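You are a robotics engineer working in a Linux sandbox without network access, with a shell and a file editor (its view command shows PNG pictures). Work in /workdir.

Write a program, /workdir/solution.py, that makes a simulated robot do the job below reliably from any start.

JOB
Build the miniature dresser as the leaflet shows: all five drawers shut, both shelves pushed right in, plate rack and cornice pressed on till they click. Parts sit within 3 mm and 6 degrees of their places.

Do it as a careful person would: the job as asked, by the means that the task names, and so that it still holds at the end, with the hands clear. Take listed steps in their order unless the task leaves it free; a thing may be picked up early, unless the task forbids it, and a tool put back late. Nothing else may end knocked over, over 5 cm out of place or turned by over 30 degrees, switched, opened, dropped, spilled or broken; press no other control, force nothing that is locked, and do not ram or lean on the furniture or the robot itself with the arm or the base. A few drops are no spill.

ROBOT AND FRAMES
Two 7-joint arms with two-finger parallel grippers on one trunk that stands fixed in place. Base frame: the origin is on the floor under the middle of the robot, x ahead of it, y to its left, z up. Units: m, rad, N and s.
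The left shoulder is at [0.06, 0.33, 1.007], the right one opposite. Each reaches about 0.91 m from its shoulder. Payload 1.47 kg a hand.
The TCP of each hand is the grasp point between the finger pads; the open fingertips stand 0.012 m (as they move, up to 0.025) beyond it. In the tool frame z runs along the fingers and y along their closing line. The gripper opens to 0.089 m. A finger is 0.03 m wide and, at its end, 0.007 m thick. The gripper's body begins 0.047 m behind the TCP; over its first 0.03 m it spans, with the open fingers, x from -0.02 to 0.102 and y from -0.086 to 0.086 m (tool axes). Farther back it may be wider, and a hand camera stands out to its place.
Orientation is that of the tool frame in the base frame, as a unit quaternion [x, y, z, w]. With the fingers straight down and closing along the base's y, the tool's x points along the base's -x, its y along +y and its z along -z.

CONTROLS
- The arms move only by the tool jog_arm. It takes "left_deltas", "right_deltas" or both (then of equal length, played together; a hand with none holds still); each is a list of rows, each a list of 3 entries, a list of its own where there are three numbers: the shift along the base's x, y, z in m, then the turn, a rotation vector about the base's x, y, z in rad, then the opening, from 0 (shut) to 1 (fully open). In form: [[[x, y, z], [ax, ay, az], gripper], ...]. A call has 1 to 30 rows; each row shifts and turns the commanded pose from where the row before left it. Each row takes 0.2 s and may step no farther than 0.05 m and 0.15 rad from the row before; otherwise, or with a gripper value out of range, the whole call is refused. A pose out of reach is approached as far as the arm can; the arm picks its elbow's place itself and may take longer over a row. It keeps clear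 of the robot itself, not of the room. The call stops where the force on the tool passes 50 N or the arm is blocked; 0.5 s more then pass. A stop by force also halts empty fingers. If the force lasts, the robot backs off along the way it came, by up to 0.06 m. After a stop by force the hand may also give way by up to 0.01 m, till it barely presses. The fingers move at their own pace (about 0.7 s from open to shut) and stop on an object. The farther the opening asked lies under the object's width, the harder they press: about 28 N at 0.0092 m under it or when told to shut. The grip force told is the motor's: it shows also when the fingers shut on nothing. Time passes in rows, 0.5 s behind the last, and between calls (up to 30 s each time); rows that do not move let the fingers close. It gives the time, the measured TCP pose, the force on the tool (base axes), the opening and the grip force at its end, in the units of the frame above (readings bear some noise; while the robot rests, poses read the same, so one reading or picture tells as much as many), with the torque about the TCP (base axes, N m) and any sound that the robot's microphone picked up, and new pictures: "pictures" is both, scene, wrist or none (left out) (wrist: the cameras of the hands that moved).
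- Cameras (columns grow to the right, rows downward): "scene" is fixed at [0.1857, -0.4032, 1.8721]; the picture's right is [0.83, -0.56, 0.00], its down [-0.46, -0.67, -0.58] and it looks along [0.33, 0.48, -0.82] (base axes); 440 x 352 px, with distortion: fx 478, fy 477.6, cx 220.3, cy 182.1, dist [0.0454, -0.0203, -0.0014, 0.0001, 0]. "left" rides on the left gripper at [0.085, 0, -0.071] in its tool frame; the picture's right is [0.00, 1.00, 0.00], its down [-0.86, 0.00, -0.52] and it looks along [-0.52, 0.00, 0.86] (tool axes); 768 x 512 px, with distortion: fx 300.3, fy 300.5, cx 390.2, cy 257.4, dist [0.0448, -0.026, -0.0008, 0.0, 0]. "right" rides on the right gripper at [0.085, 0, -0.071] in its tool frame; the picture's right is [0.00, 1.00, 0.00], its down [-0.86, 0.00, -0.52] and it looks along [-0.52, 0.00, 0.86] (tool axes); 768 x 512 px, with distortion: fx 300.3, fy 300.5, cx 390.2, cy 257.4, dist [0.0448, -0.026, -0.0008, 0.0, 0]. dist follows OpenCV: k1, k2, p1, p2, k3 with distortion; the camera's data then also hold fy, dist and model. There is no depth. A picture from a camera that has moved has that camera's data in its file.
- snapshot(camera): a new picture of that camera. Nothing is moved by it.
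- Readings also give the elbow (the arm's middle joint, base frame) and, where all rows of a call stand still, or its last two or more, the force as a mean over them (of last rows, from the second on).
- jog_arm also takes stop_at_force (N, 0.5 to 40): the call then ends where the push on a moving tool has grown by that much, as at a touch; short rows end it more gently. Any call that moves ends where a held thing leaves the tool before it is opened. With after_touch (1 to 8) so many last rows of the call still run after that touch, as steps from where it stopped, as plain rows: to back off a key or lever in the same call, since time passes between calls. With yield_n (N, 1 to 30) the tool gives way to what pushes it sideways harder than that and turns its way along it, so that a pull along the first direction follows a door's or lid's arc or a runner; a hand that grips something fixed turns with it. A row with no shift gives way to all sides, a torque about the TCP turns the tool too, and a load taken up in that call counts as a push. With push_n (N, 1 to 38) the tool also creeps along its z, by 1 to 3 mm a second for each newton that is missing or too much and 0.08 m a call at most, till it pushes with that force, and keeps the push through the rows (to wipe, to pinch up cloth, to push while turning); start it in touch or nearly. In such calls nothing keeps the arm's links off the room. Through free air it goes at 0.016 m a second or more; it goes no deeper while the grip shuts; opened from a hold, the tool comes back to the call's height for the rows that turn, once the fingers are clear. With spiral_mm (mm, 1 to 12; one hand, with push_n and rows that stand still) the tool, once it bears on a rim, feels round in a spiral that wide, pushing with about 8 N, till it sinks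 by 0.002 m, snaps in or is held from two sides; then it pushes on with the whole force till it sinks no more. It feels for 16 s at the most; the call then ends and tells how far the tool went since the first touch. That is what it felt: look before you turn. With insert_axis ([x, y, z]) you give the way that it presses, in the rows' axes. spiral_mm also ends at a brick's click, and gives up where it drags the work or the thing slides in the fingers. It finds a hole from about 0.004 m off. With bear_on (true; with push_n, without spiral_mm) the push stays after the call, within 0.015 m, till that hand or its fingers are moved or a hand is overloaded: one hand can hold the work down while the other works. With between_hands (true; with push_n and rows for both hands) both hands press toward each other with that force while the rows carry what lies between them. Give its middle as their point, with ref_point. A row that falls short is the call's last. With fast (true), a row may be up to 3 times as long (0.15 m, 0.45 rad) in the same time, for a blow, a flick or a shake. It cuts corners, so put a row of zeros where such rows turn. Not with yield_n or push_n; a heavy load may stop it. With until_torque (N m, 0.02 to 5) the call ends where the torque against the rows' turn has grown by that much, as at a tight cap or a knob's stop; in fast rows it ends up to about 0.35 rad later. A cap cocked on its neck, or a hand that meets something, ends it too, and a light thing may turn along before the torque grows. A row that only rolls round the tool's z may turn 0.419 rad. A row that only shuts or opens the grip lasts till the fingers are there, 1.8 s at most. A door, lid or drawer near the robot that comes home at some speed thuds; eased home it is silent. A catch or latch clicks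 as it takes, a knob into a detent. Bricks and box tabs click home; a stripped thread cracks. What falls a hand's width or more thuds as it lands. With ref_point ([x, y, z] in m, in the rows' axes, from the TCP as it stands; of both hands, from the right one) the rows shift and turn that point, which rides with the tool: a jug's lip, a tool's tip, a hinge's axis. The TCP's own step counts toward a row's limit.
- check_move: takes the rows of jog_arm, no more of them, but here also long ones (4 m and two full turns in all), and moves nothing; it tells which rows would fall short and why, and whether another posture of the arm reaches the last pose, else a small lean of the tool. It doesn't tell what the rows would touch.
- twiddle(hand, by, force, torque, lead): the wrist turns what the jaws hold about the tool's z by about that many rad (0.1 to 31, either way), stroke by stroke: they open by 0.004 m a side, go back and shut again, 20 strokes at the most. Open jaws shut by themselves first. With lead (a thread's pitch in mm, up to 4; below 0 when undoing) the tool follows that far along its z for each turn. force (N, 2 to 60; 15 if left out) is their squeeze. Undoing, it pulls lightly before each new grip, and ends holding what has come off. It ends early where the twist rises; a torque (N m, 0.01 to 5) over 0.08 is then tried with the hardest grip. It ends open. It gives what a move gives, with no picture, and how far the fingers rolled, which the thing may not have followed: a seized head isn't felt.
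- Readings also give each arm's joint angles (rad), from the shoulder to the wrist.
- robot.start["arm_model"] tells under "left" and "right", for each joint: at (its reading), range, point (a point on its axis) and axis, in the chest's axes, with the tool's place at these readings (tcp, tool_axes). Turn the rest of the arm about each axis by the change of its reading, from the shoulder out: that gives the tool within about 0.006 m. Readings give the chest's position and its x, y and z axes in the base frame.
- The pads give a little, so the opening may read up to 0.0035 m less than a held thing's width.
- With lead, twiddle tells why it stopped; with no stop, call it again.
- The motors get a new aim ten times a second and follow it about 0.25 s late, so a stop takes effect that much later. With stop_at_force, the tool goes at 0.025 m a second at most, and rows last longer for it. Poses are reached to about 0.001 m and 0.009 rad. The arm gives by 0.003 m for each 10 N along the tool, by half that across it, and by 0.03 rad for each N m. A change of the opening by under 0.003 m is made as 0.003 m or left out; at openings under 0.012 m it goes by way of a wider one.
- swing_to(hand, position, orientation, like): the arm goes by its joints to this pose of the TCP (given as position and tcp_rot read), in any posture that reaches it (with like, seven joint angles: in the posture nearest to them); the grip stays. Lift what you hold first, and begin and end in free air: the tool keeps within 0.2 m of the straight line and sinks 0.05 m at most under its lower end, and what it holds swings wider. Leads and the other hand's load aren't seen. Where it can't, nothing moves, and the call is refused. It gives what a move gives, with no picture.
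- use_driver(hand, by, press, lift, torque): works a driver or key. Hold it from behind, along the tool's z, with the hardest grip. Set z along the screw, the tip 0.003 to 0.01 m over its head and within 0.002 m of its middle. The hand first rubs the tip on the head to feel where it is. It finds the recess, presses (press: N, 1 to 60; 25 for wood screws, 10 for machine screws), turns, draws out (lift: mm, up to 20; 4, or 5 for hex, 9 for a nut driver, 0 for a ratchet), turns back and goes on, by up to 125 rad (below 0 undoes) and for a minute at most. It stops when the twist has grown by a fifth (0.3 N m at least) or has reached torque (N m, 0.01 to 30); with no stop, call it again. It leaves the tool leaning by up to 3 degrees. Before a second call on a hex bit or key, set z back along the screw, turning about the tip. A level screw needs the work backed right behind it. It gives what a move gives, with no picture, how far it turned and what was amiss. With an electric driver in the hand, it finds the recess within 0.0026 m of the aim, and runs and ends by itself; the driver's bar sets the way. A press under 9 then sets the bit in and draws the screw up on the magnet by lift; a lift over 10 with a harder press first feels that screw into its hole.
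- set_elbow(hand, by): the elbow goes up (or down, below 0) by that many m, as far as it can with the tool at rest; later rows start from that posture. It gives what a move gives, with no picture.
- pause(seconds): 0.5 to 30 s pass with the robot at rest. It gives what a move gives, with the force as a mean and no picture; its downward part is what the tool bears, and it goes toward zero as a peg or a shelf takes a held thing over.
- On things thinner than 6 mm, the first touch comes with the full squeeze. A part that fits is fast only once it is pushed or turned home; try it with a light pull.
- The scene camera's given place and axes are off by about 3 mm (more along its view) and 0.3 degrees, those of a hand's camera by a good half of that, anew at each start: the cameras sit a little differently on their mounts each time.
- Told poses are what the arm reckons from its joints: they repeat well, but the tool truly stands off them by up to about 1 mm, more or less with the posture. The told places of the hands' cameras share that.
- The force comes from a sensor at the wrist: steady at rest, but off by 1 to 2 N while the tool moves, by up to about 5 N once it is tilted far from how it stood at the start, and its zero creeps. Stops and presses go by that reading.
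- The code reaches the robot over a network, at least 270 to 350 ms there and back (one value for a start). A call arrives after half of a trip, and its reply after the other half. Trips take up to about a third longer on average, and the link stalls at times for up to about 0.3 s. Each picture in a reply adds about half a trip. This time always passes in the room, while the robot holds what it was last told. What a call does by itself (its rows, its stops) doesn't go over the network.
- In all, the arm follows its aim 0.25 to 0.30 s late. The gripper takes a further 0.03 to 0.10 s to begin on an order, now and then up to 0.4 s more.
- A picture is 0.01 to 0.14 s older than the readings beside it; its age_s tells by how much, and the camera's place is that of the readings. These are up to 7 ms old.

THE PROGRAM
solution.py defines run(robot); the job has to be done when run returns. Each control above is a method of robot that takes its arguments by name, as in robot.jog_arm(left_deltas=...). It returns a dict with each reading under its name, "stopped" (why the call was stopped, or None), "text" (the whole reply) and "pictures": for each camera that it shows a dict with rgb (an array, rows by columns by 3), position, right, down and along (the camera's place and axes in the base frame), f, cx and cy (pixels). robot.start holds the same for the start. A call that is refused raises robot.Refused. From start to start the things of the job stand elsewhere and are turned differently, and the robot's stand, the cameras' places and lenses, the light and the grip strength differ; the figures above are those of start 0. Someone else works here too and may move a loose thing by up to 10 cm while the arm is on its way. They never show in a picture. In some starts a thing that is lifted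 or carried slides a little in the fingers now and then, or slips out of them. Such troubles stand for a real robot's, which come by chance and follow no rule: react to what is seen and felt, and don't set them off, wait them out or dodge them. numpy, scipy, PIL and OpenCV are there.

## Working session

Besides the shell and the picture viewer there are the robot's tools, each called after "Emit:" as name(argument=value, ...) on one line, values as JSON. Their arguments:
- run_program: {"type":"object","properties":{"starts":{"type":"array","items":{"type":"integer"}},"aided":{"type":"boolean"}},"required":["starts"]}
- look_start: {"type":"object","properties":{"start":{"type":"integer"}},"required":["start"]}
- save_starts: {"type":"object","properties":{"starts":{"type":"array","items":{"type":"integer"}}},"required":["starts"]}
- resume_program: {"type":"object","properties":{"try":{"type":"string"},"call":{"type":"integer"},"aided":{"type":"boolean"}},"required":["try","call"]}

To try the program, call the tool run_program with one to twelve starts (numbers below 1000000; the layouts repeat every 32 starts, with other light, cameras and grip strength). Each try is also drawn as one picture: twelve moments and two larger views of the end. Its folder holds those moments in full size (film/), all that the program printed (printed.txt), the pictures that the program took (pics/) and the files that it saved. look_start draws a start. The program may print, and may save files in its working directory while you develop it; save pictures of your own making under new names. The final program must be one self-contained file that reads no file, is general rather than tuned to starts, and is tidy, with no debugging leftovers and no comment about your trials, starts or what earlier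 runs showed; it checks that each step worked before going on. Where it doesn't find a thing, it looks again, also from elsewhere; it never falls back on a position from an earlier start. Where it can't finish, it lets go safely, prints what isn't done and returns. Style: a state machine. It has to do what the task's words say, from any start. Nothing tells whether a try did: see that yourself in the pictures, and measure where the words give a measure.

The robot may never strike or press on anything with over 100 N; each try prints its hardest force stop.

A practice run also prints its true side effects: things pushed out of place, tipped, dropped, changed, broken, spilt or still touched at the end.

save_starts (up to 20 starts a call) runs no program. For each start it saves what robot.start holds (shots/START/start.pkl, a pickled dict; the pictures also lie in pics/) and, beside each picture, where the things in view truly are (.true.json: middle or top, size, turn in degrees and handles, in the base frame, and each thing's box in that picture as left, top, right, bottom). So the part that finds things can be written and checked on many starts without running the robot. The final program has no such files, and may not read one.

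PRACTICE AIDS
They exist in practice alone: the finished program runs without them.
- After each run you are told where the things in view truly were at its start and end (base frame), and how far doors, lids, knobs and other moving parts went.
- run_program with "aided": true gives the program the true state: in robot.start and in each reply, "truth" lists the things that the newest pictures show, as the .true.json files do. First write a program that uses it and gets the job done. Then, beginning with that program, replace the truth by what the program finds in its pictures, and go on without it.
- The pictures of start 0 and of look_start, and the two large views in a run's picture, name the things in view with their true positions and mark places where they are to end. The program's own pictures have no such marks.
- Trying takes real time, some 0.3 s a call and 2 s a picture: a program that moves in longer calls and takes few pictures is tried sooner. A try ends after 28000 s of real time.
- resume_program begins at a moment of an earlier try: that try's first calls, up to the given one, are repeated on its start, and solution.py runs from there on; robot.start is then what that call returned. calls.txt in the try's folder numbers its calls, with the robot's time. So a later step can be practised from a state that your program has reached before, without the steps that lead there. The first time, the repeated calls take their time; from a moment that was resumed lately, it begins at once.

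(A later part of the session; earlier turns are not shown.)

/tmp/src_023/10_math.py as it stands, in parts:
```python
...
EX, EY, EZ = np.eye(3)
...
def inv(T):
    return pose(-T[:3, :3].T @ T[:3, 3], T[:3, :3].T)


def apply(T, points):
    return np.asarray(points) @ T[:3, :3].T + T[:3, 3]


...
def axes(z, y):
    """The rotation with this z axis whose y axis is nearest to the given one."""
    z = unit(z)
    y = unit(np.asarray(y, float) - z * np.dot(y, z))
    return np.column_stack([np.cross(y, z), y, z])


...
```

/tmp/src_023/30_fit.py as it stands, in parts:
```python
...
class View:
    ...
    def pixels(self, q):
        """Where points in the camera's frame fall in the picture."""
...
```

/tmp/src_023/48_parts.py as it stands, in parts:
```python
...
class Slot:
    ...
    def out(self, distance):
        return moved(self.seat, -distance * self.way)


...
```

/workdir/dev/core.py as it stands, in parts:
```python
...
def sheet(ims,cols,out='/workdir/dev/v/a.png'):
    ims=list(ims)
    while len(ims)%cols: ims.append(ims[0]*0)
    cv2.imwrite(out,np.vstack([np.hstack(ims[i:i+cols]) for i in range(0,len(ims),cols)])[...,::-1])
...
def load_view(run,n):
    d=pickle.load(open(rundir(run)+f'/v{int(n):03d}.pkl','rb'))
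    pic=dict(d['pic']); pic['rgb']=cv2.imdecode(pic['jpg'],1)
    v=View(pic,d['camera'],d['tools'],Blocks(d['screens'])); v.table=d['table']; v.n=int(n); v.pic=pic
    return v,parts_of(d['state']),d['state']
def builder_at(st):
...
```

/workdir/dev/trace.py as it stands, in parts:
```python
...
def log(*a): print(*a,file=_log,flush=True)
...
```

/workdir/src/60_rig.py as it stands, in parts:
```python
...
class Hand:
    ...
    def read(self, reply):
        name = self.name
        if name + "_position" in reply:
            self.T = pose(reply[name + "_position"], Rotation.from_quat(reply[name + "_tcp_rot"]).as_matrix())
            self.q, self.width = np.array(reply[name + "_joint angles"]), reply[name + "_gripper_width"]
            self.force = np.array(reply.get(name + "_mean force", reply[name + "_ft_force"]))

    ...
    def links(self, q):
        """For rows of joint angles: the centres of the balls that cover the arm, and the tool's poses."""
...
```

```bash
cd /workdir; grep -v "no free way" runs/026_start2/log.txt | cut -c1-250 | head -20; cat > /tmp/t.py <<'EOF'
exec(open('/workdir/dev/core.py').read())
ims=[]
for n in range(1,13):
    v,parts,st=load_view('26/2',n); w=builder_at(st); h=w.hands[0]
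    im=np.clip(v.image,0,255).astype(np.uint8).copy(); print(n,h.q.round(2))
    ims.append(cv2.resize(im,(512,341)))
sheet(ims,3)
EOF
python3 /tmp/t.py; sed -n 1,60p src/30_fit.py
```

```text
ORIENT None call 0 t=0.0 cpu 0
  TROUBLE the left arm has taken another posture call 12 v 2
    refused left [1.0, 0.25, -0.66, 1.26, -2.47, -1.29, -2.18] [1.24, 0.63, -0.81, 1.84, -0.66, -1.3, -1.66] [1.56, -0.81, -1.63, 1.61, 0.68, 1.68, -0.11] armgap 50.0 handgap 80.0 now [-0.04, 0.17, 0.85, 2.0, 2.34, 0.75, 1.18] the left arm has taken 
  TROUBLE the left arm has taken another posture call 19 v 4
    refused left [0.65, 1.78, 2.73, 1.48, 2.49, 2.22, -2.17] [0.45, 1.74, 2.43, 1.39, 1.07, 2.35, -0.96] [1.56, -0.81, -1.63, 1.61, 0.68, 1.68, -0.11] armgap -10.0 handgap 80.0 now [0.16, 1.18, 1.68, 1.35, 1.74, 2.93, -1.1] the left arm has taken ano
    swing left calls 1 len 1.13 dev 0.59 [0.16, 1.18, 1.68, 1.35, 1.74, 2.93, -1.1] [0.33, 1.6, 2.16, 1.73, 2.06, 2.51, 0.44]
  TROUBLE the left arm has taken another posture call 22 v 5
    refused left [0.18, 1.34, 1.98, 1.78, 2.57, 2.73, 0.71] [0.68, 1.76, 2.46, 1.55, 0.87, 2.5, 0.09] [1.56, -0.81, -1.63, 1.61, 0.68, 1.68, -0.11] armgap -1.0 handgap 80.0 now [0.42, 1.38, 2.02, 1.45, 1.02, 2.86, -0.29] the left arm has taken anothe
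  TROUBLE the left arm has taken another posture call 23 v 5
    refused left [0.42, 1.38, 2.02, 1.45, 1.02, 2.86, -0.29] [0.27, 1.81, 2.65, 1.19, 0.56, 1.41, -2.53] [1.56, -0.81, -1.63, 1.61, 0.68, 1.68, -0.11] armgap 50.0 handgap 80.0 now [-1.95, -0.93, 2.03, 1.13, -2.0, 2.2, -1.78] the left arm has taken an
  TROUBLE the left arm has taken another posture call 39 v 8
    refused left [-1.19, -0.27, 2.33, 2.24, -0.78, 2.09, -1.32] [-1.44, -0.97, 1.72, 2.26, -1.77, 2.19, -1.67] [1.56, -0.81, -1.63, 1.61, 0.68, 1.68, -0.11] armgap -6.0 handgap 80.0 now [0.56, 0.22, -0.18, 2.38, -3.0, 2.82, -2.44] the left arm has ta
    swing left calls 1 len 1.14 dev 0.60 [1.59, 0.9, -2.17, 1.38, 0.24, 0.31, 1.97] [1.13, 1.12, -2.28, 1.4, -0.43, -1.08, 1.83]
    call 48 swing_to STOP stopped (left hand): the arm was blocked; the commanded pose is now the measured one [] {} [([-2.9, -1.3, -0.2], 88.8), ([-0.3, -4.1, -4.6], 88.8)]
    swing left calls 1 len 0.95 dev 2.27 [1.34, 0.86, -1.98, 1.46, -0.58, -0.94, 1.42] [1.47, 0.92, -1.46, 2.01, 0.33, -0.95, 1.19]
  TROUBLE the left arm was stopped (stopped (left hand): the arm was blocked; the commanded pose is now the measured one) call 48 v 11
    call 55 swing_to STOP stopped (left hand): the arm was blocked; the commanded pose is now the measured one [] {} [([-0.2, -1.4, -0.4], 88.8), ([-0.3, -4.1, -4.9], 88.8)]
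    swing left calls 1 len 1.61 dev 3.32 [2.48, 0.91, -2.3, 2.1, -0.87, 1.32, -1.03] [2.83, 1.53, -2.72, 2.75, -1.1, 0.44, 1.02]
  TROUBLE the left arm was stopped (stopped (left hand): the arm was blocked; the commanded pose is now the measured one) call 55 v 12
Traceback (most recent call last):
1 [ 1.    0.25 -0.66  1.26 -2.47 -1.29 -2.18]
2 [0.2  1.15 1.61 1.04 2.34 2.23 2.56]
3 [ 0.65  1.78  2.73  1.48  2.49  2.22 -2.17]
4 [0.18 1.34 1.98 1.78 2.57 2.73 0.71]
5 [-1.49 -0.18  1.5   1.71  1.84  1.26  0.26]
6 [-1.83 -0.54  1.98  2.18 -1.26 -1.31 -0.46]
7 [-1.19 -0.27  2.33  2.24 -0.78  2.09 -1.32]
8 [ 0.96  0.38 -0.54  2.14 -2.29  1.5   1.3 ]
9 [ 2.1   0.63 -2.04  1.38  0.76  1.69  2.18]
10 [ 1.34  0.86 -1.98  1.46 -0.58 -0.94  1.42]
11 [ 2.04  0.54 -1.6   1.99 -0.33  2.24 -2.46]
12 [ 0.6   1.07 -2.52  1.63 -0.84  2.63 -0.47]


# ---------------------------------------------------------------- fitting shapes to pictures

class View:
    """A picture with its camera, and with the hands as they stood when it was taken."""

    def __init__(self, picture, camera, tools=None, screens=Blocks()):
        self.image = cv2.GaussianBlur(np.asarray(picture["rgb"], np.float32), (0, 0), 0.6)
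        self.focus = np.array([picture["f"], picture.get("fy", picture["f"])])
        self.centre = np.array([picture["cx"], picture["cy"]])
        self.dist = picture.get("dist", np.zeros(5))
        self.camera, self.tools, self.screens, self.table = camera, tools, screens, None
        steps = np.linalg.norm(self.image[::4, 1:] - self.image[::4, :-1], axis=2)
        self.grain = max(1.0, float(np.median(steps)))
        self.white = np.percentile(self.image[::2, ::2], 99.9, axis=(0, 1))

    def pixels(self, q):
        """Where points in the camera's frame fall in the picture."""
        depth = np.maximum(q[..., 2], 1e-6)
        x, y = q[..., 0] / depth, q[..., 1] / depth
        k1, k2, p1, p2, k3 = self.dist
        r2 = x * x + y * y
        near = np.minimum(r2, 2.2)
        swell = 1 + near * (k1 + near * (k2 + near * k3))
        return np.stack([x * swell + 2 * p1 * x * y + p2 * (near + 2 * x * x),
                         y * swell + p1 * (near + 2 * y * y) + 2 * p2 * x * y], -1) * self.focus + self.centre

    def inside(self, q, border=4):
        uv = self.pixels(q)
        size = np.array(self.image.shape[1::-1])
        return ((q[..., 2] > 0.02) & (np.hypot(q[..., 0], q[..., 1]) < 1.4 * q[..., 2])
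                & (uv > border).all(-1) & (uv < size - 1 - border).all(-1))

    def shows(self, points, things=()):
        """Which points of the room are in the picture, and hidden by no hand and no given thing."""
        seen = self.inside(apply(inv(self.camera), points))
        for thing in things:
            if seen.any():
                back = inv(thing.pose_in(self))
                seen[seen] = ~thing.shape.hides(apply(back, self.camera[:3, 3]), apply(back, points[seen]))
        seen[seen] = ~self.screens.hides(self.camera[:3, 3], points[seen])
        return seen

    def sample(self, uv):
        uv = np.atleast_3d(uv).astype(np.float32) if uv.ndim == 3 else uv[None].astype(np.float32)
        return cv2.remap(self.image, uv[..., 0], uv[..., 1], cv2.INTER_CUBIC, borderMode=cv2.BORDER_REPLICATE)

    def colours(self, points):
        if not len(points):
            return np.zeros((0, 3))
        return np.maximum(self.sample(self.pixels(apply(inv(self.camera), points)))[0], 1)


class Thing:
    """A shape and its pose: in the room, or in the tool's frame while a hand holds it."""

    def __init__(self, shape, T):
        self.shape, self.T, self.hand = shape, T, None
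```

View /workdir/dev/v/a.png

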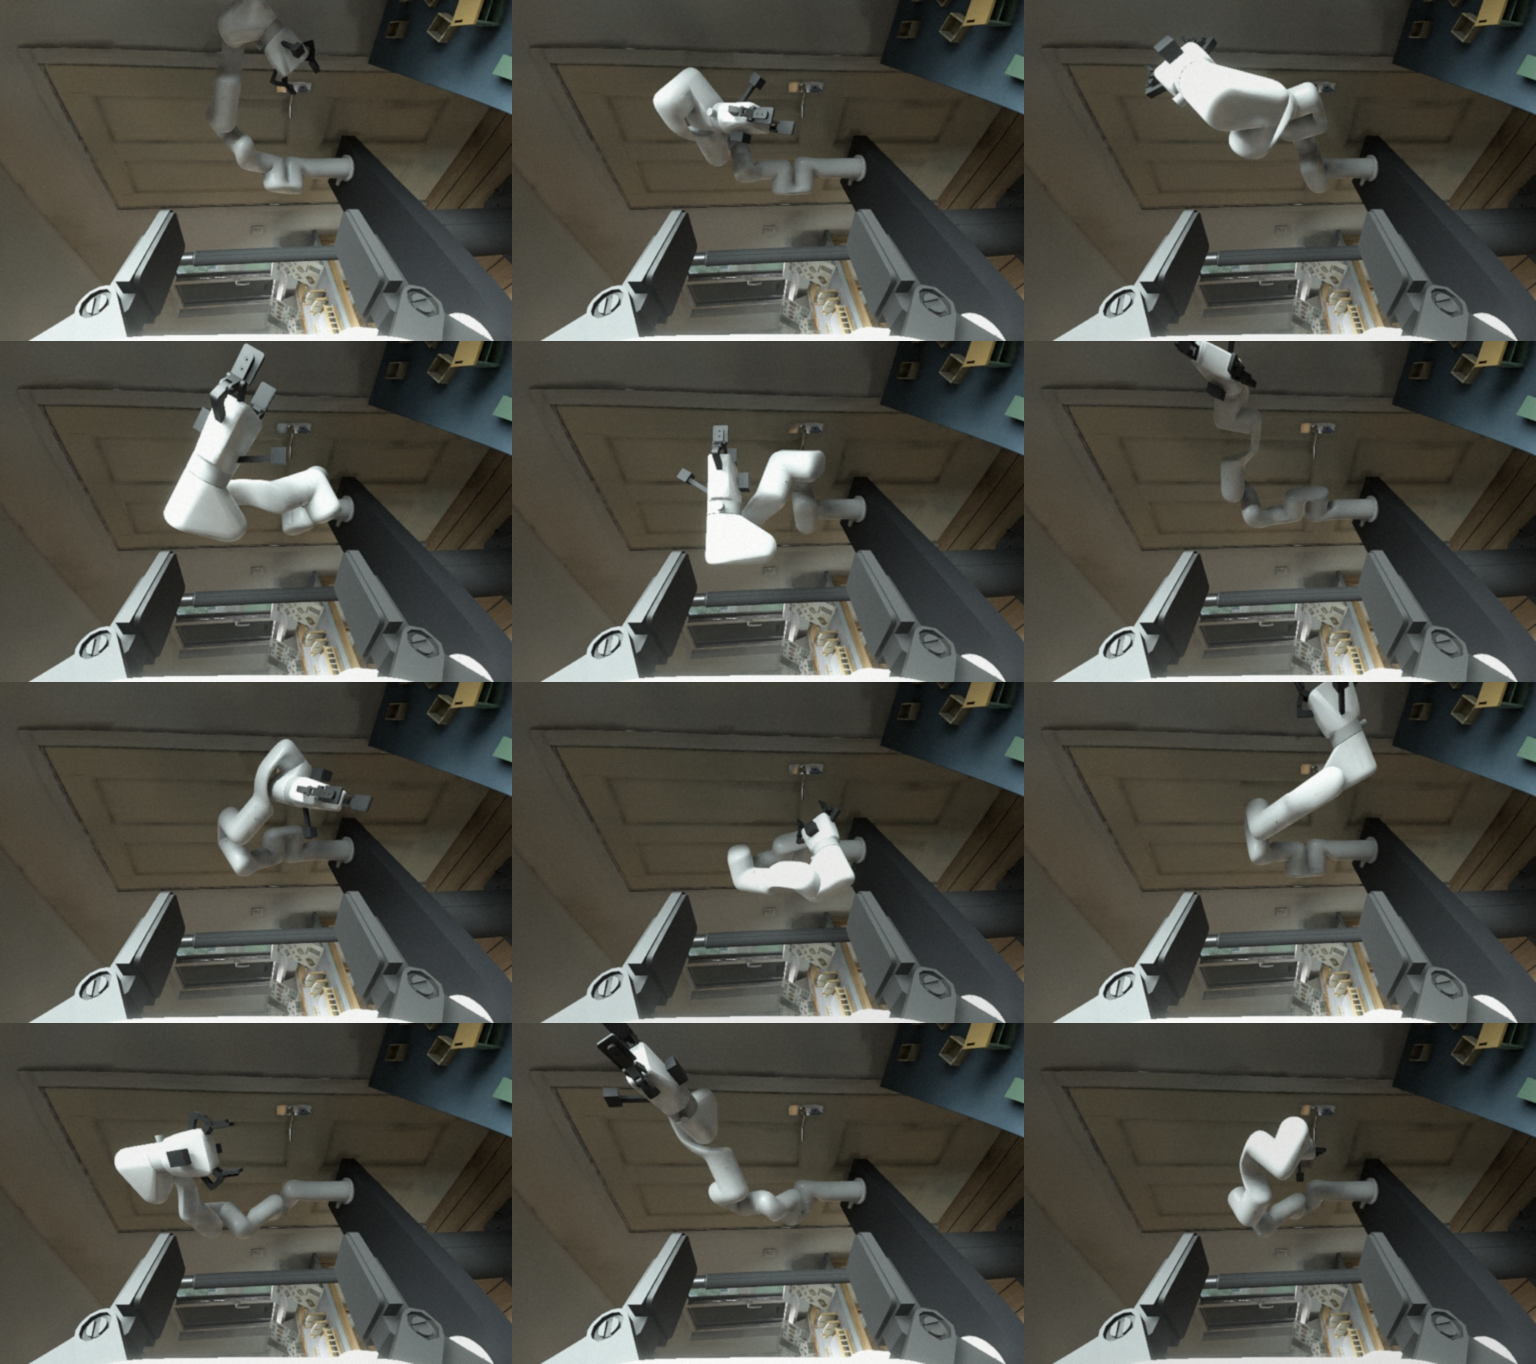

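```bash
cd /workdir; cat > dev/t_arm.py <<'EOF'
exec(open('/workdir/dev/core.py').read())
def masks(run,ns):
    vs=[load_view(run,n) for n in ns]
    L=[np.log(v.image+8) for v,_,_ in vs]
    ref=L[0]; L=[l-np.median((l-ref).reshape(-1,3),0) for l in L]
    bg=np.median(L,0); out=[]
    for l in L:
        d=l-bg; m=(np.abs(d).max(2)>0.3)|(np.abs(d[...,2]-d[...,0])>0.17)
        m=cv2.morphologyEx(m.astype(np.uint8),cv2.MORPH_CLOSE,np.ones((5,5),np.uint8)); out.append(cv2.dilate(m,np.ones((2,2),np.uint8)))
    return vs,out
if __name__=='__main__':
  ims=[]
  for n in map(int,sys.argv[2:]):
    v,parts,st=load_view(sys.argv[1],n); w=builder_at(st); h=w.hands[0]
    im=(255*(np.clip(v.image,0,255)/255)**0.6).astype(np.uint8); im=cv2.resize(im,None,fx=2,fy=2,interpolation=cv2.INTER_CUBIC)
    cen=h.links(h.q)[0][0]; q=apply(inv(v.camera),cen); uv=v.pixels(q)*2+0.5
    for c,u,r in zip(q,uv,h.RADII):
        if c[2]<0.1: continue
        A=axes(c,EX); d=np.linalg.norm(c); ring=c*(1-r*r/d/d)+r*np.sqrt(1-r*r/d/d)*(np.outer(np.cos(np.arange(40)*np.pi/20),A[:,0])+np.outer(np.sin(np.arange(40)*np.pi/20),A[:,1]))
        cv2.polylines(im,[(v.pixels(ring)*2+0.5).astype(np.int32)],True,(255,0,0),1,cv2.LINE_AA)
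    ims.append(im[0:660,380:1140])
  sheet(ims,2)
EOF
python3 dev/t_arm.py 26/2 1 5 6 7 9 12
```

```text
(no output)
```

View /workdir/dev/v/a.png

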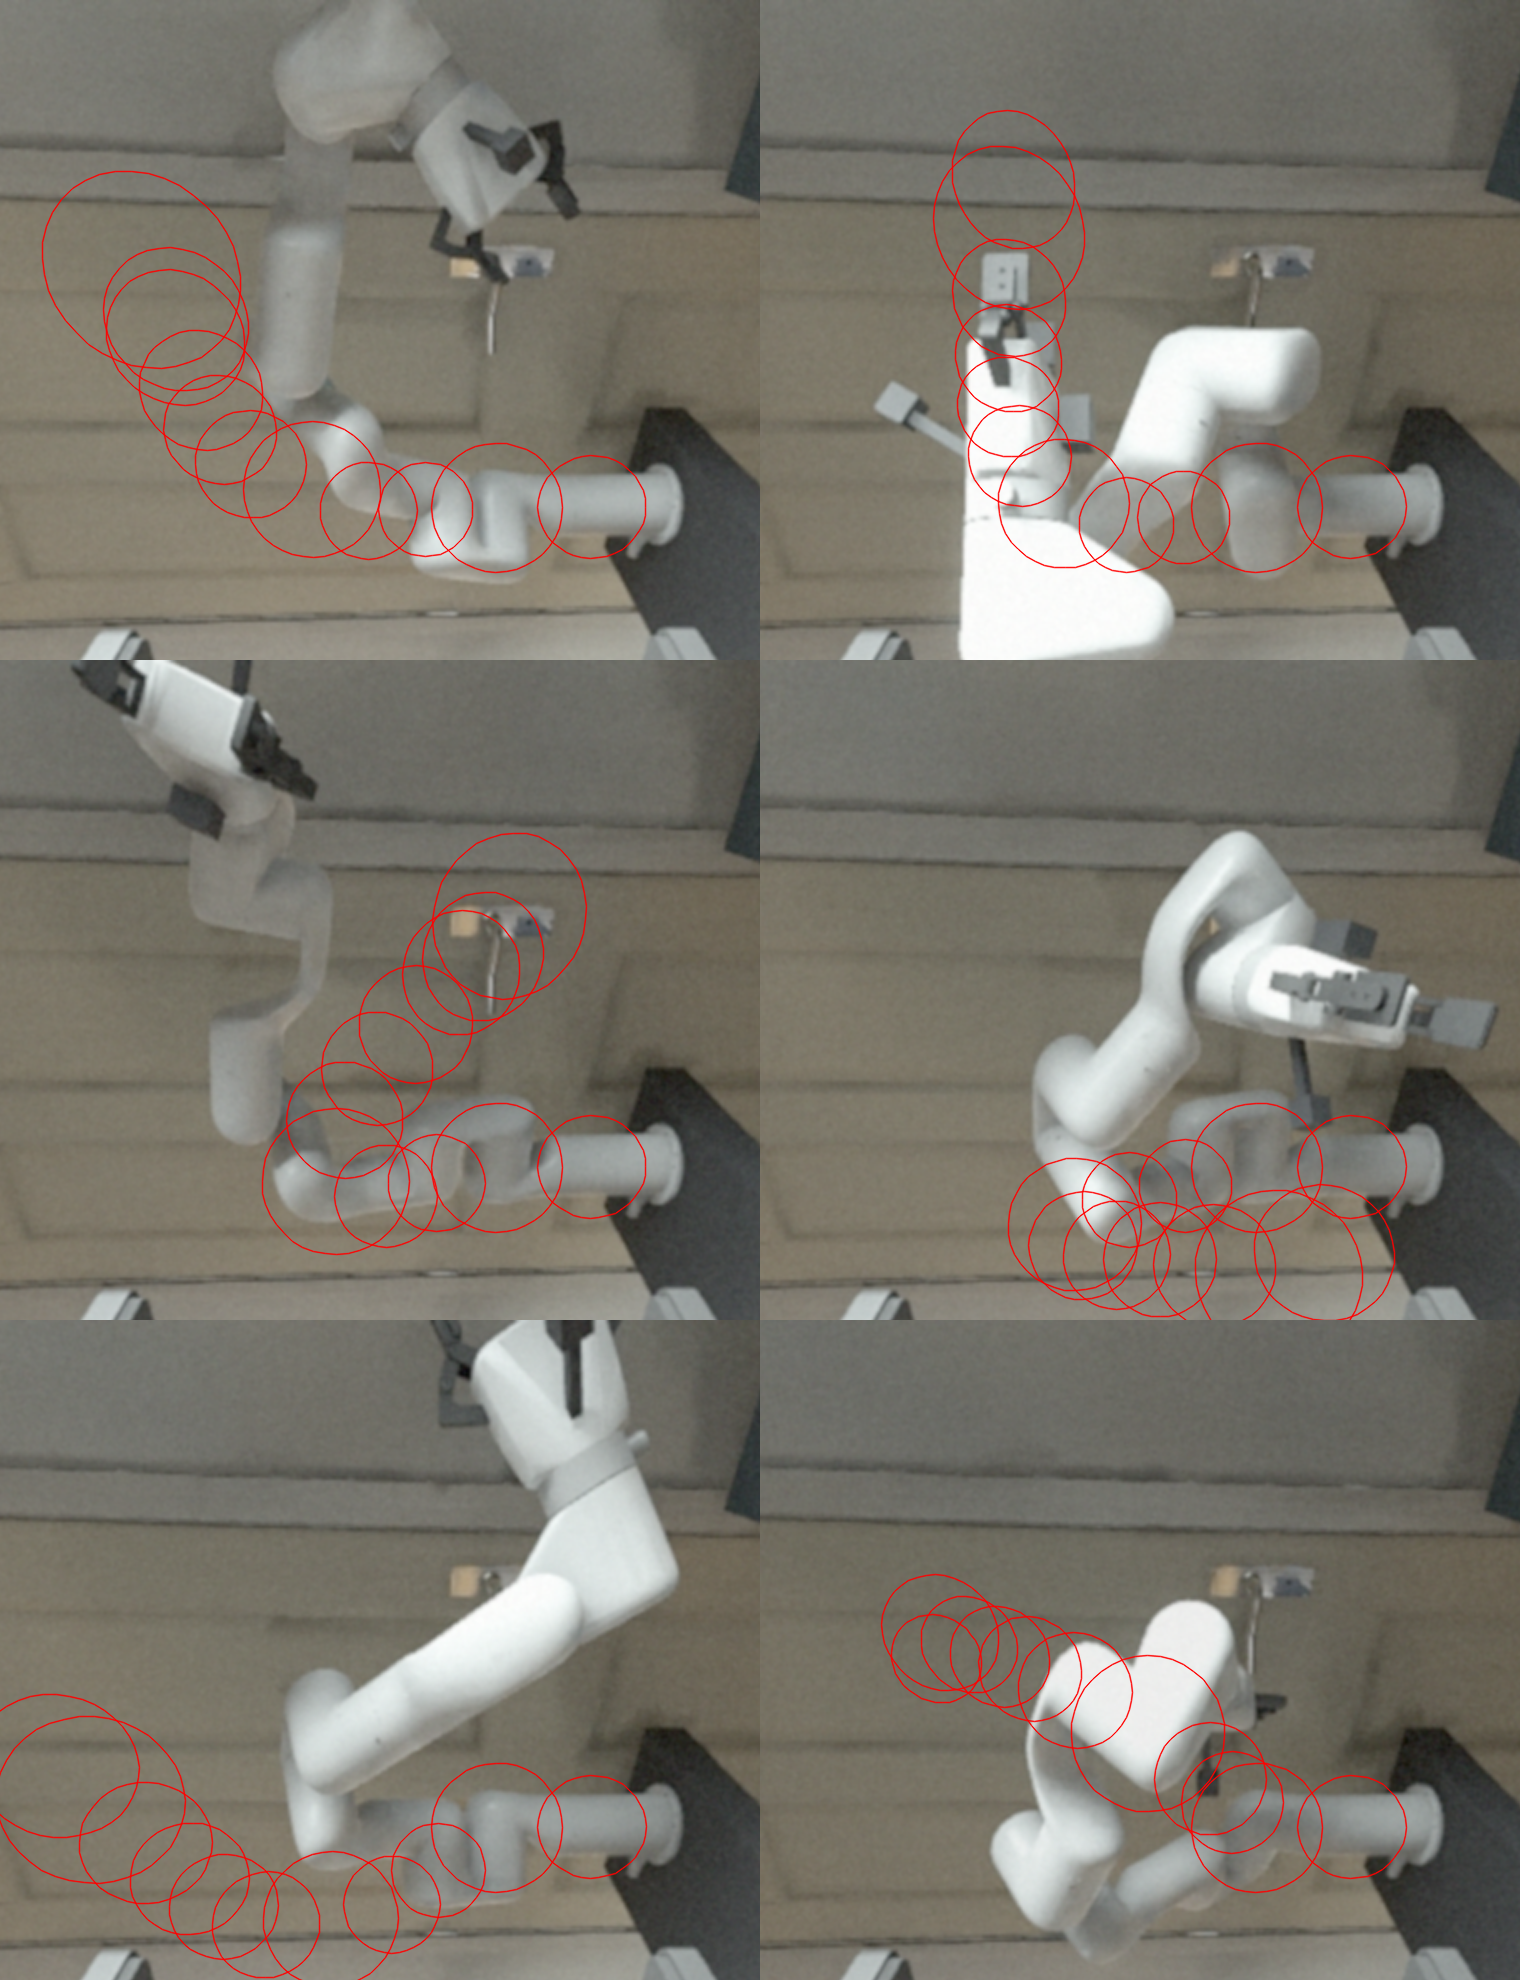

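```bash
cd /workdir; ls; ls src dev; wc -l src/*; cat dev/go.sh; cat dev/build.sh
```

```text
__pycache__
dev
pics
runs
shots
solution.py
src
start0
dev:
bench_0.pkl
bench_1.pkl
bench_10.pkl
bench_11.pkl
bench_12.pkl
bench_13.pkl
bench_14.pkl
bench_15.pkl
bench_16.pkl
bench_17.pkl
bench_18.pkl
bench_19.pkl
bench_2.pkl
bench_20.pkl
bench_21.pkl
bench_22.pkl
bench_23.pkl
bench_24.pkl
bench_25.pkl
bench_26.pkl
bench_27.pkl
bench_28.pkl
bench_29.pkl
bench_3.pkl
bench_30.pkl
bench_31.pkl
bench_4.pkl
bench_5.pkl
bench_6.pkl
bench_7.pkl
bench_8.pkl
bench_9.pkl
build.sh
core.py
e1.py
e2.py
e3.py
e4.py
found_1.pkl
found_11.pkl
found_13.pkl
found_23.pkl
found_28.pkl
found_3.pkl
found_30.pkl
found_31.pkl
found_4.pkl
found_5.pkl
go.sh
k0.py
leaf_0.pkl
leaf_1.pkl
leaf_10.pkl
leaf_11.pkl
leaf_12.pkl
leaf_13.pkl
leaf_14.pkl
leaf_15.pkl
leaf_16.pkl
leaf_17.pkl
leaf_18.pkl
leaf_19.pkl
leaf_2.pkl
leaf_20.pkl
leaf_21.pkl
leaf_22.pkl
leaf_23.pkl
leaf_24.pkl
leaf_25.pkl
leaf_26.pkl
leaf_27.pkl
leaf_28.pkl
leaf_29.pkl
leaf_3.pkl
leaf_30.pkl
leaf_31.pkl
leaf_4.pkl
leaf_5.pkl
leaf_6.pkl
leaf_7.pkl
leaf_8.pkl
leaf_9.pkl
lg.sh
lib0.py
m_base.py
m_drw.py
m_fin.py
m_fin2.py
m_rack.py
m_room.py
m_shelf.py
m_shelf2.py
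meas.py
mkleaf.py
mock.py
ortho.py
r2.py
rack4.pkl
rect.py
show.py
sim.py
sub.py
sv.py
t1.py
t_arm.py
t_bench.py
t_col.py
t_f2.py
t_f4.py
t_find.py
t_g.py
t_hand.py
t_knob.py
t_l.py
t_leaf.py
t_leaf2.py
t_m.py
t_meas.py
t_rest.py
t_twin.py
tab.py
trace.py
v
vv.py
vw.py
x1.py
x2.py
x_arm.py
x_graze.py
x_lib.py
x_refuse.py
z.py

src:
10_math.py
20_shape.py
25_blocks.py
30_fit.py
35_find.py
40_arm.py
45_hand.py
48_parts.py
60_rig.py
65_plan.py
70_work.py
75_see.py
80_choose.py
85_handle.py
90_run.py
   113 src/10_math.py
   114 src/20_shape.py
    76 src/25_blocks.py
   225 src/30_fit.py
   164 src/35_find.py
   104 src/40_arm.py
    48 src/45_hand.py
   199 src/48_parts.py
   146 src/60_rig.py
   139 src/65_plan.py
   186 src/70_work.py
   286 src/75_see.py
   418 src/80_choose.py
   358 src/85_handle.py
   216 src/90_run.py
  2792 total
#!/bin/bash
# go.sh [resume pickle or -] [python settings] : builds the traced program
cd /workdir; : > /tmp/set.py
if [ -n "$1" ] && [ "$1" != - ]; then echo "RESUME='$(for f in $1; do base64 -w0 $f; echo -n ' '; done)'" >> /tmp/set.py; fi
echo "$2" >> /tmp/set.py
dev/build.sh dev/trace.py /tmp/set.py
#!/bin/bash
# build.sh [extra files...] : concatenates the sources into solution.py
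cd /workdir; cat src/*.py "$@" > solution.py; python3 -m py_compile solution.py && wc -l solution.py
```

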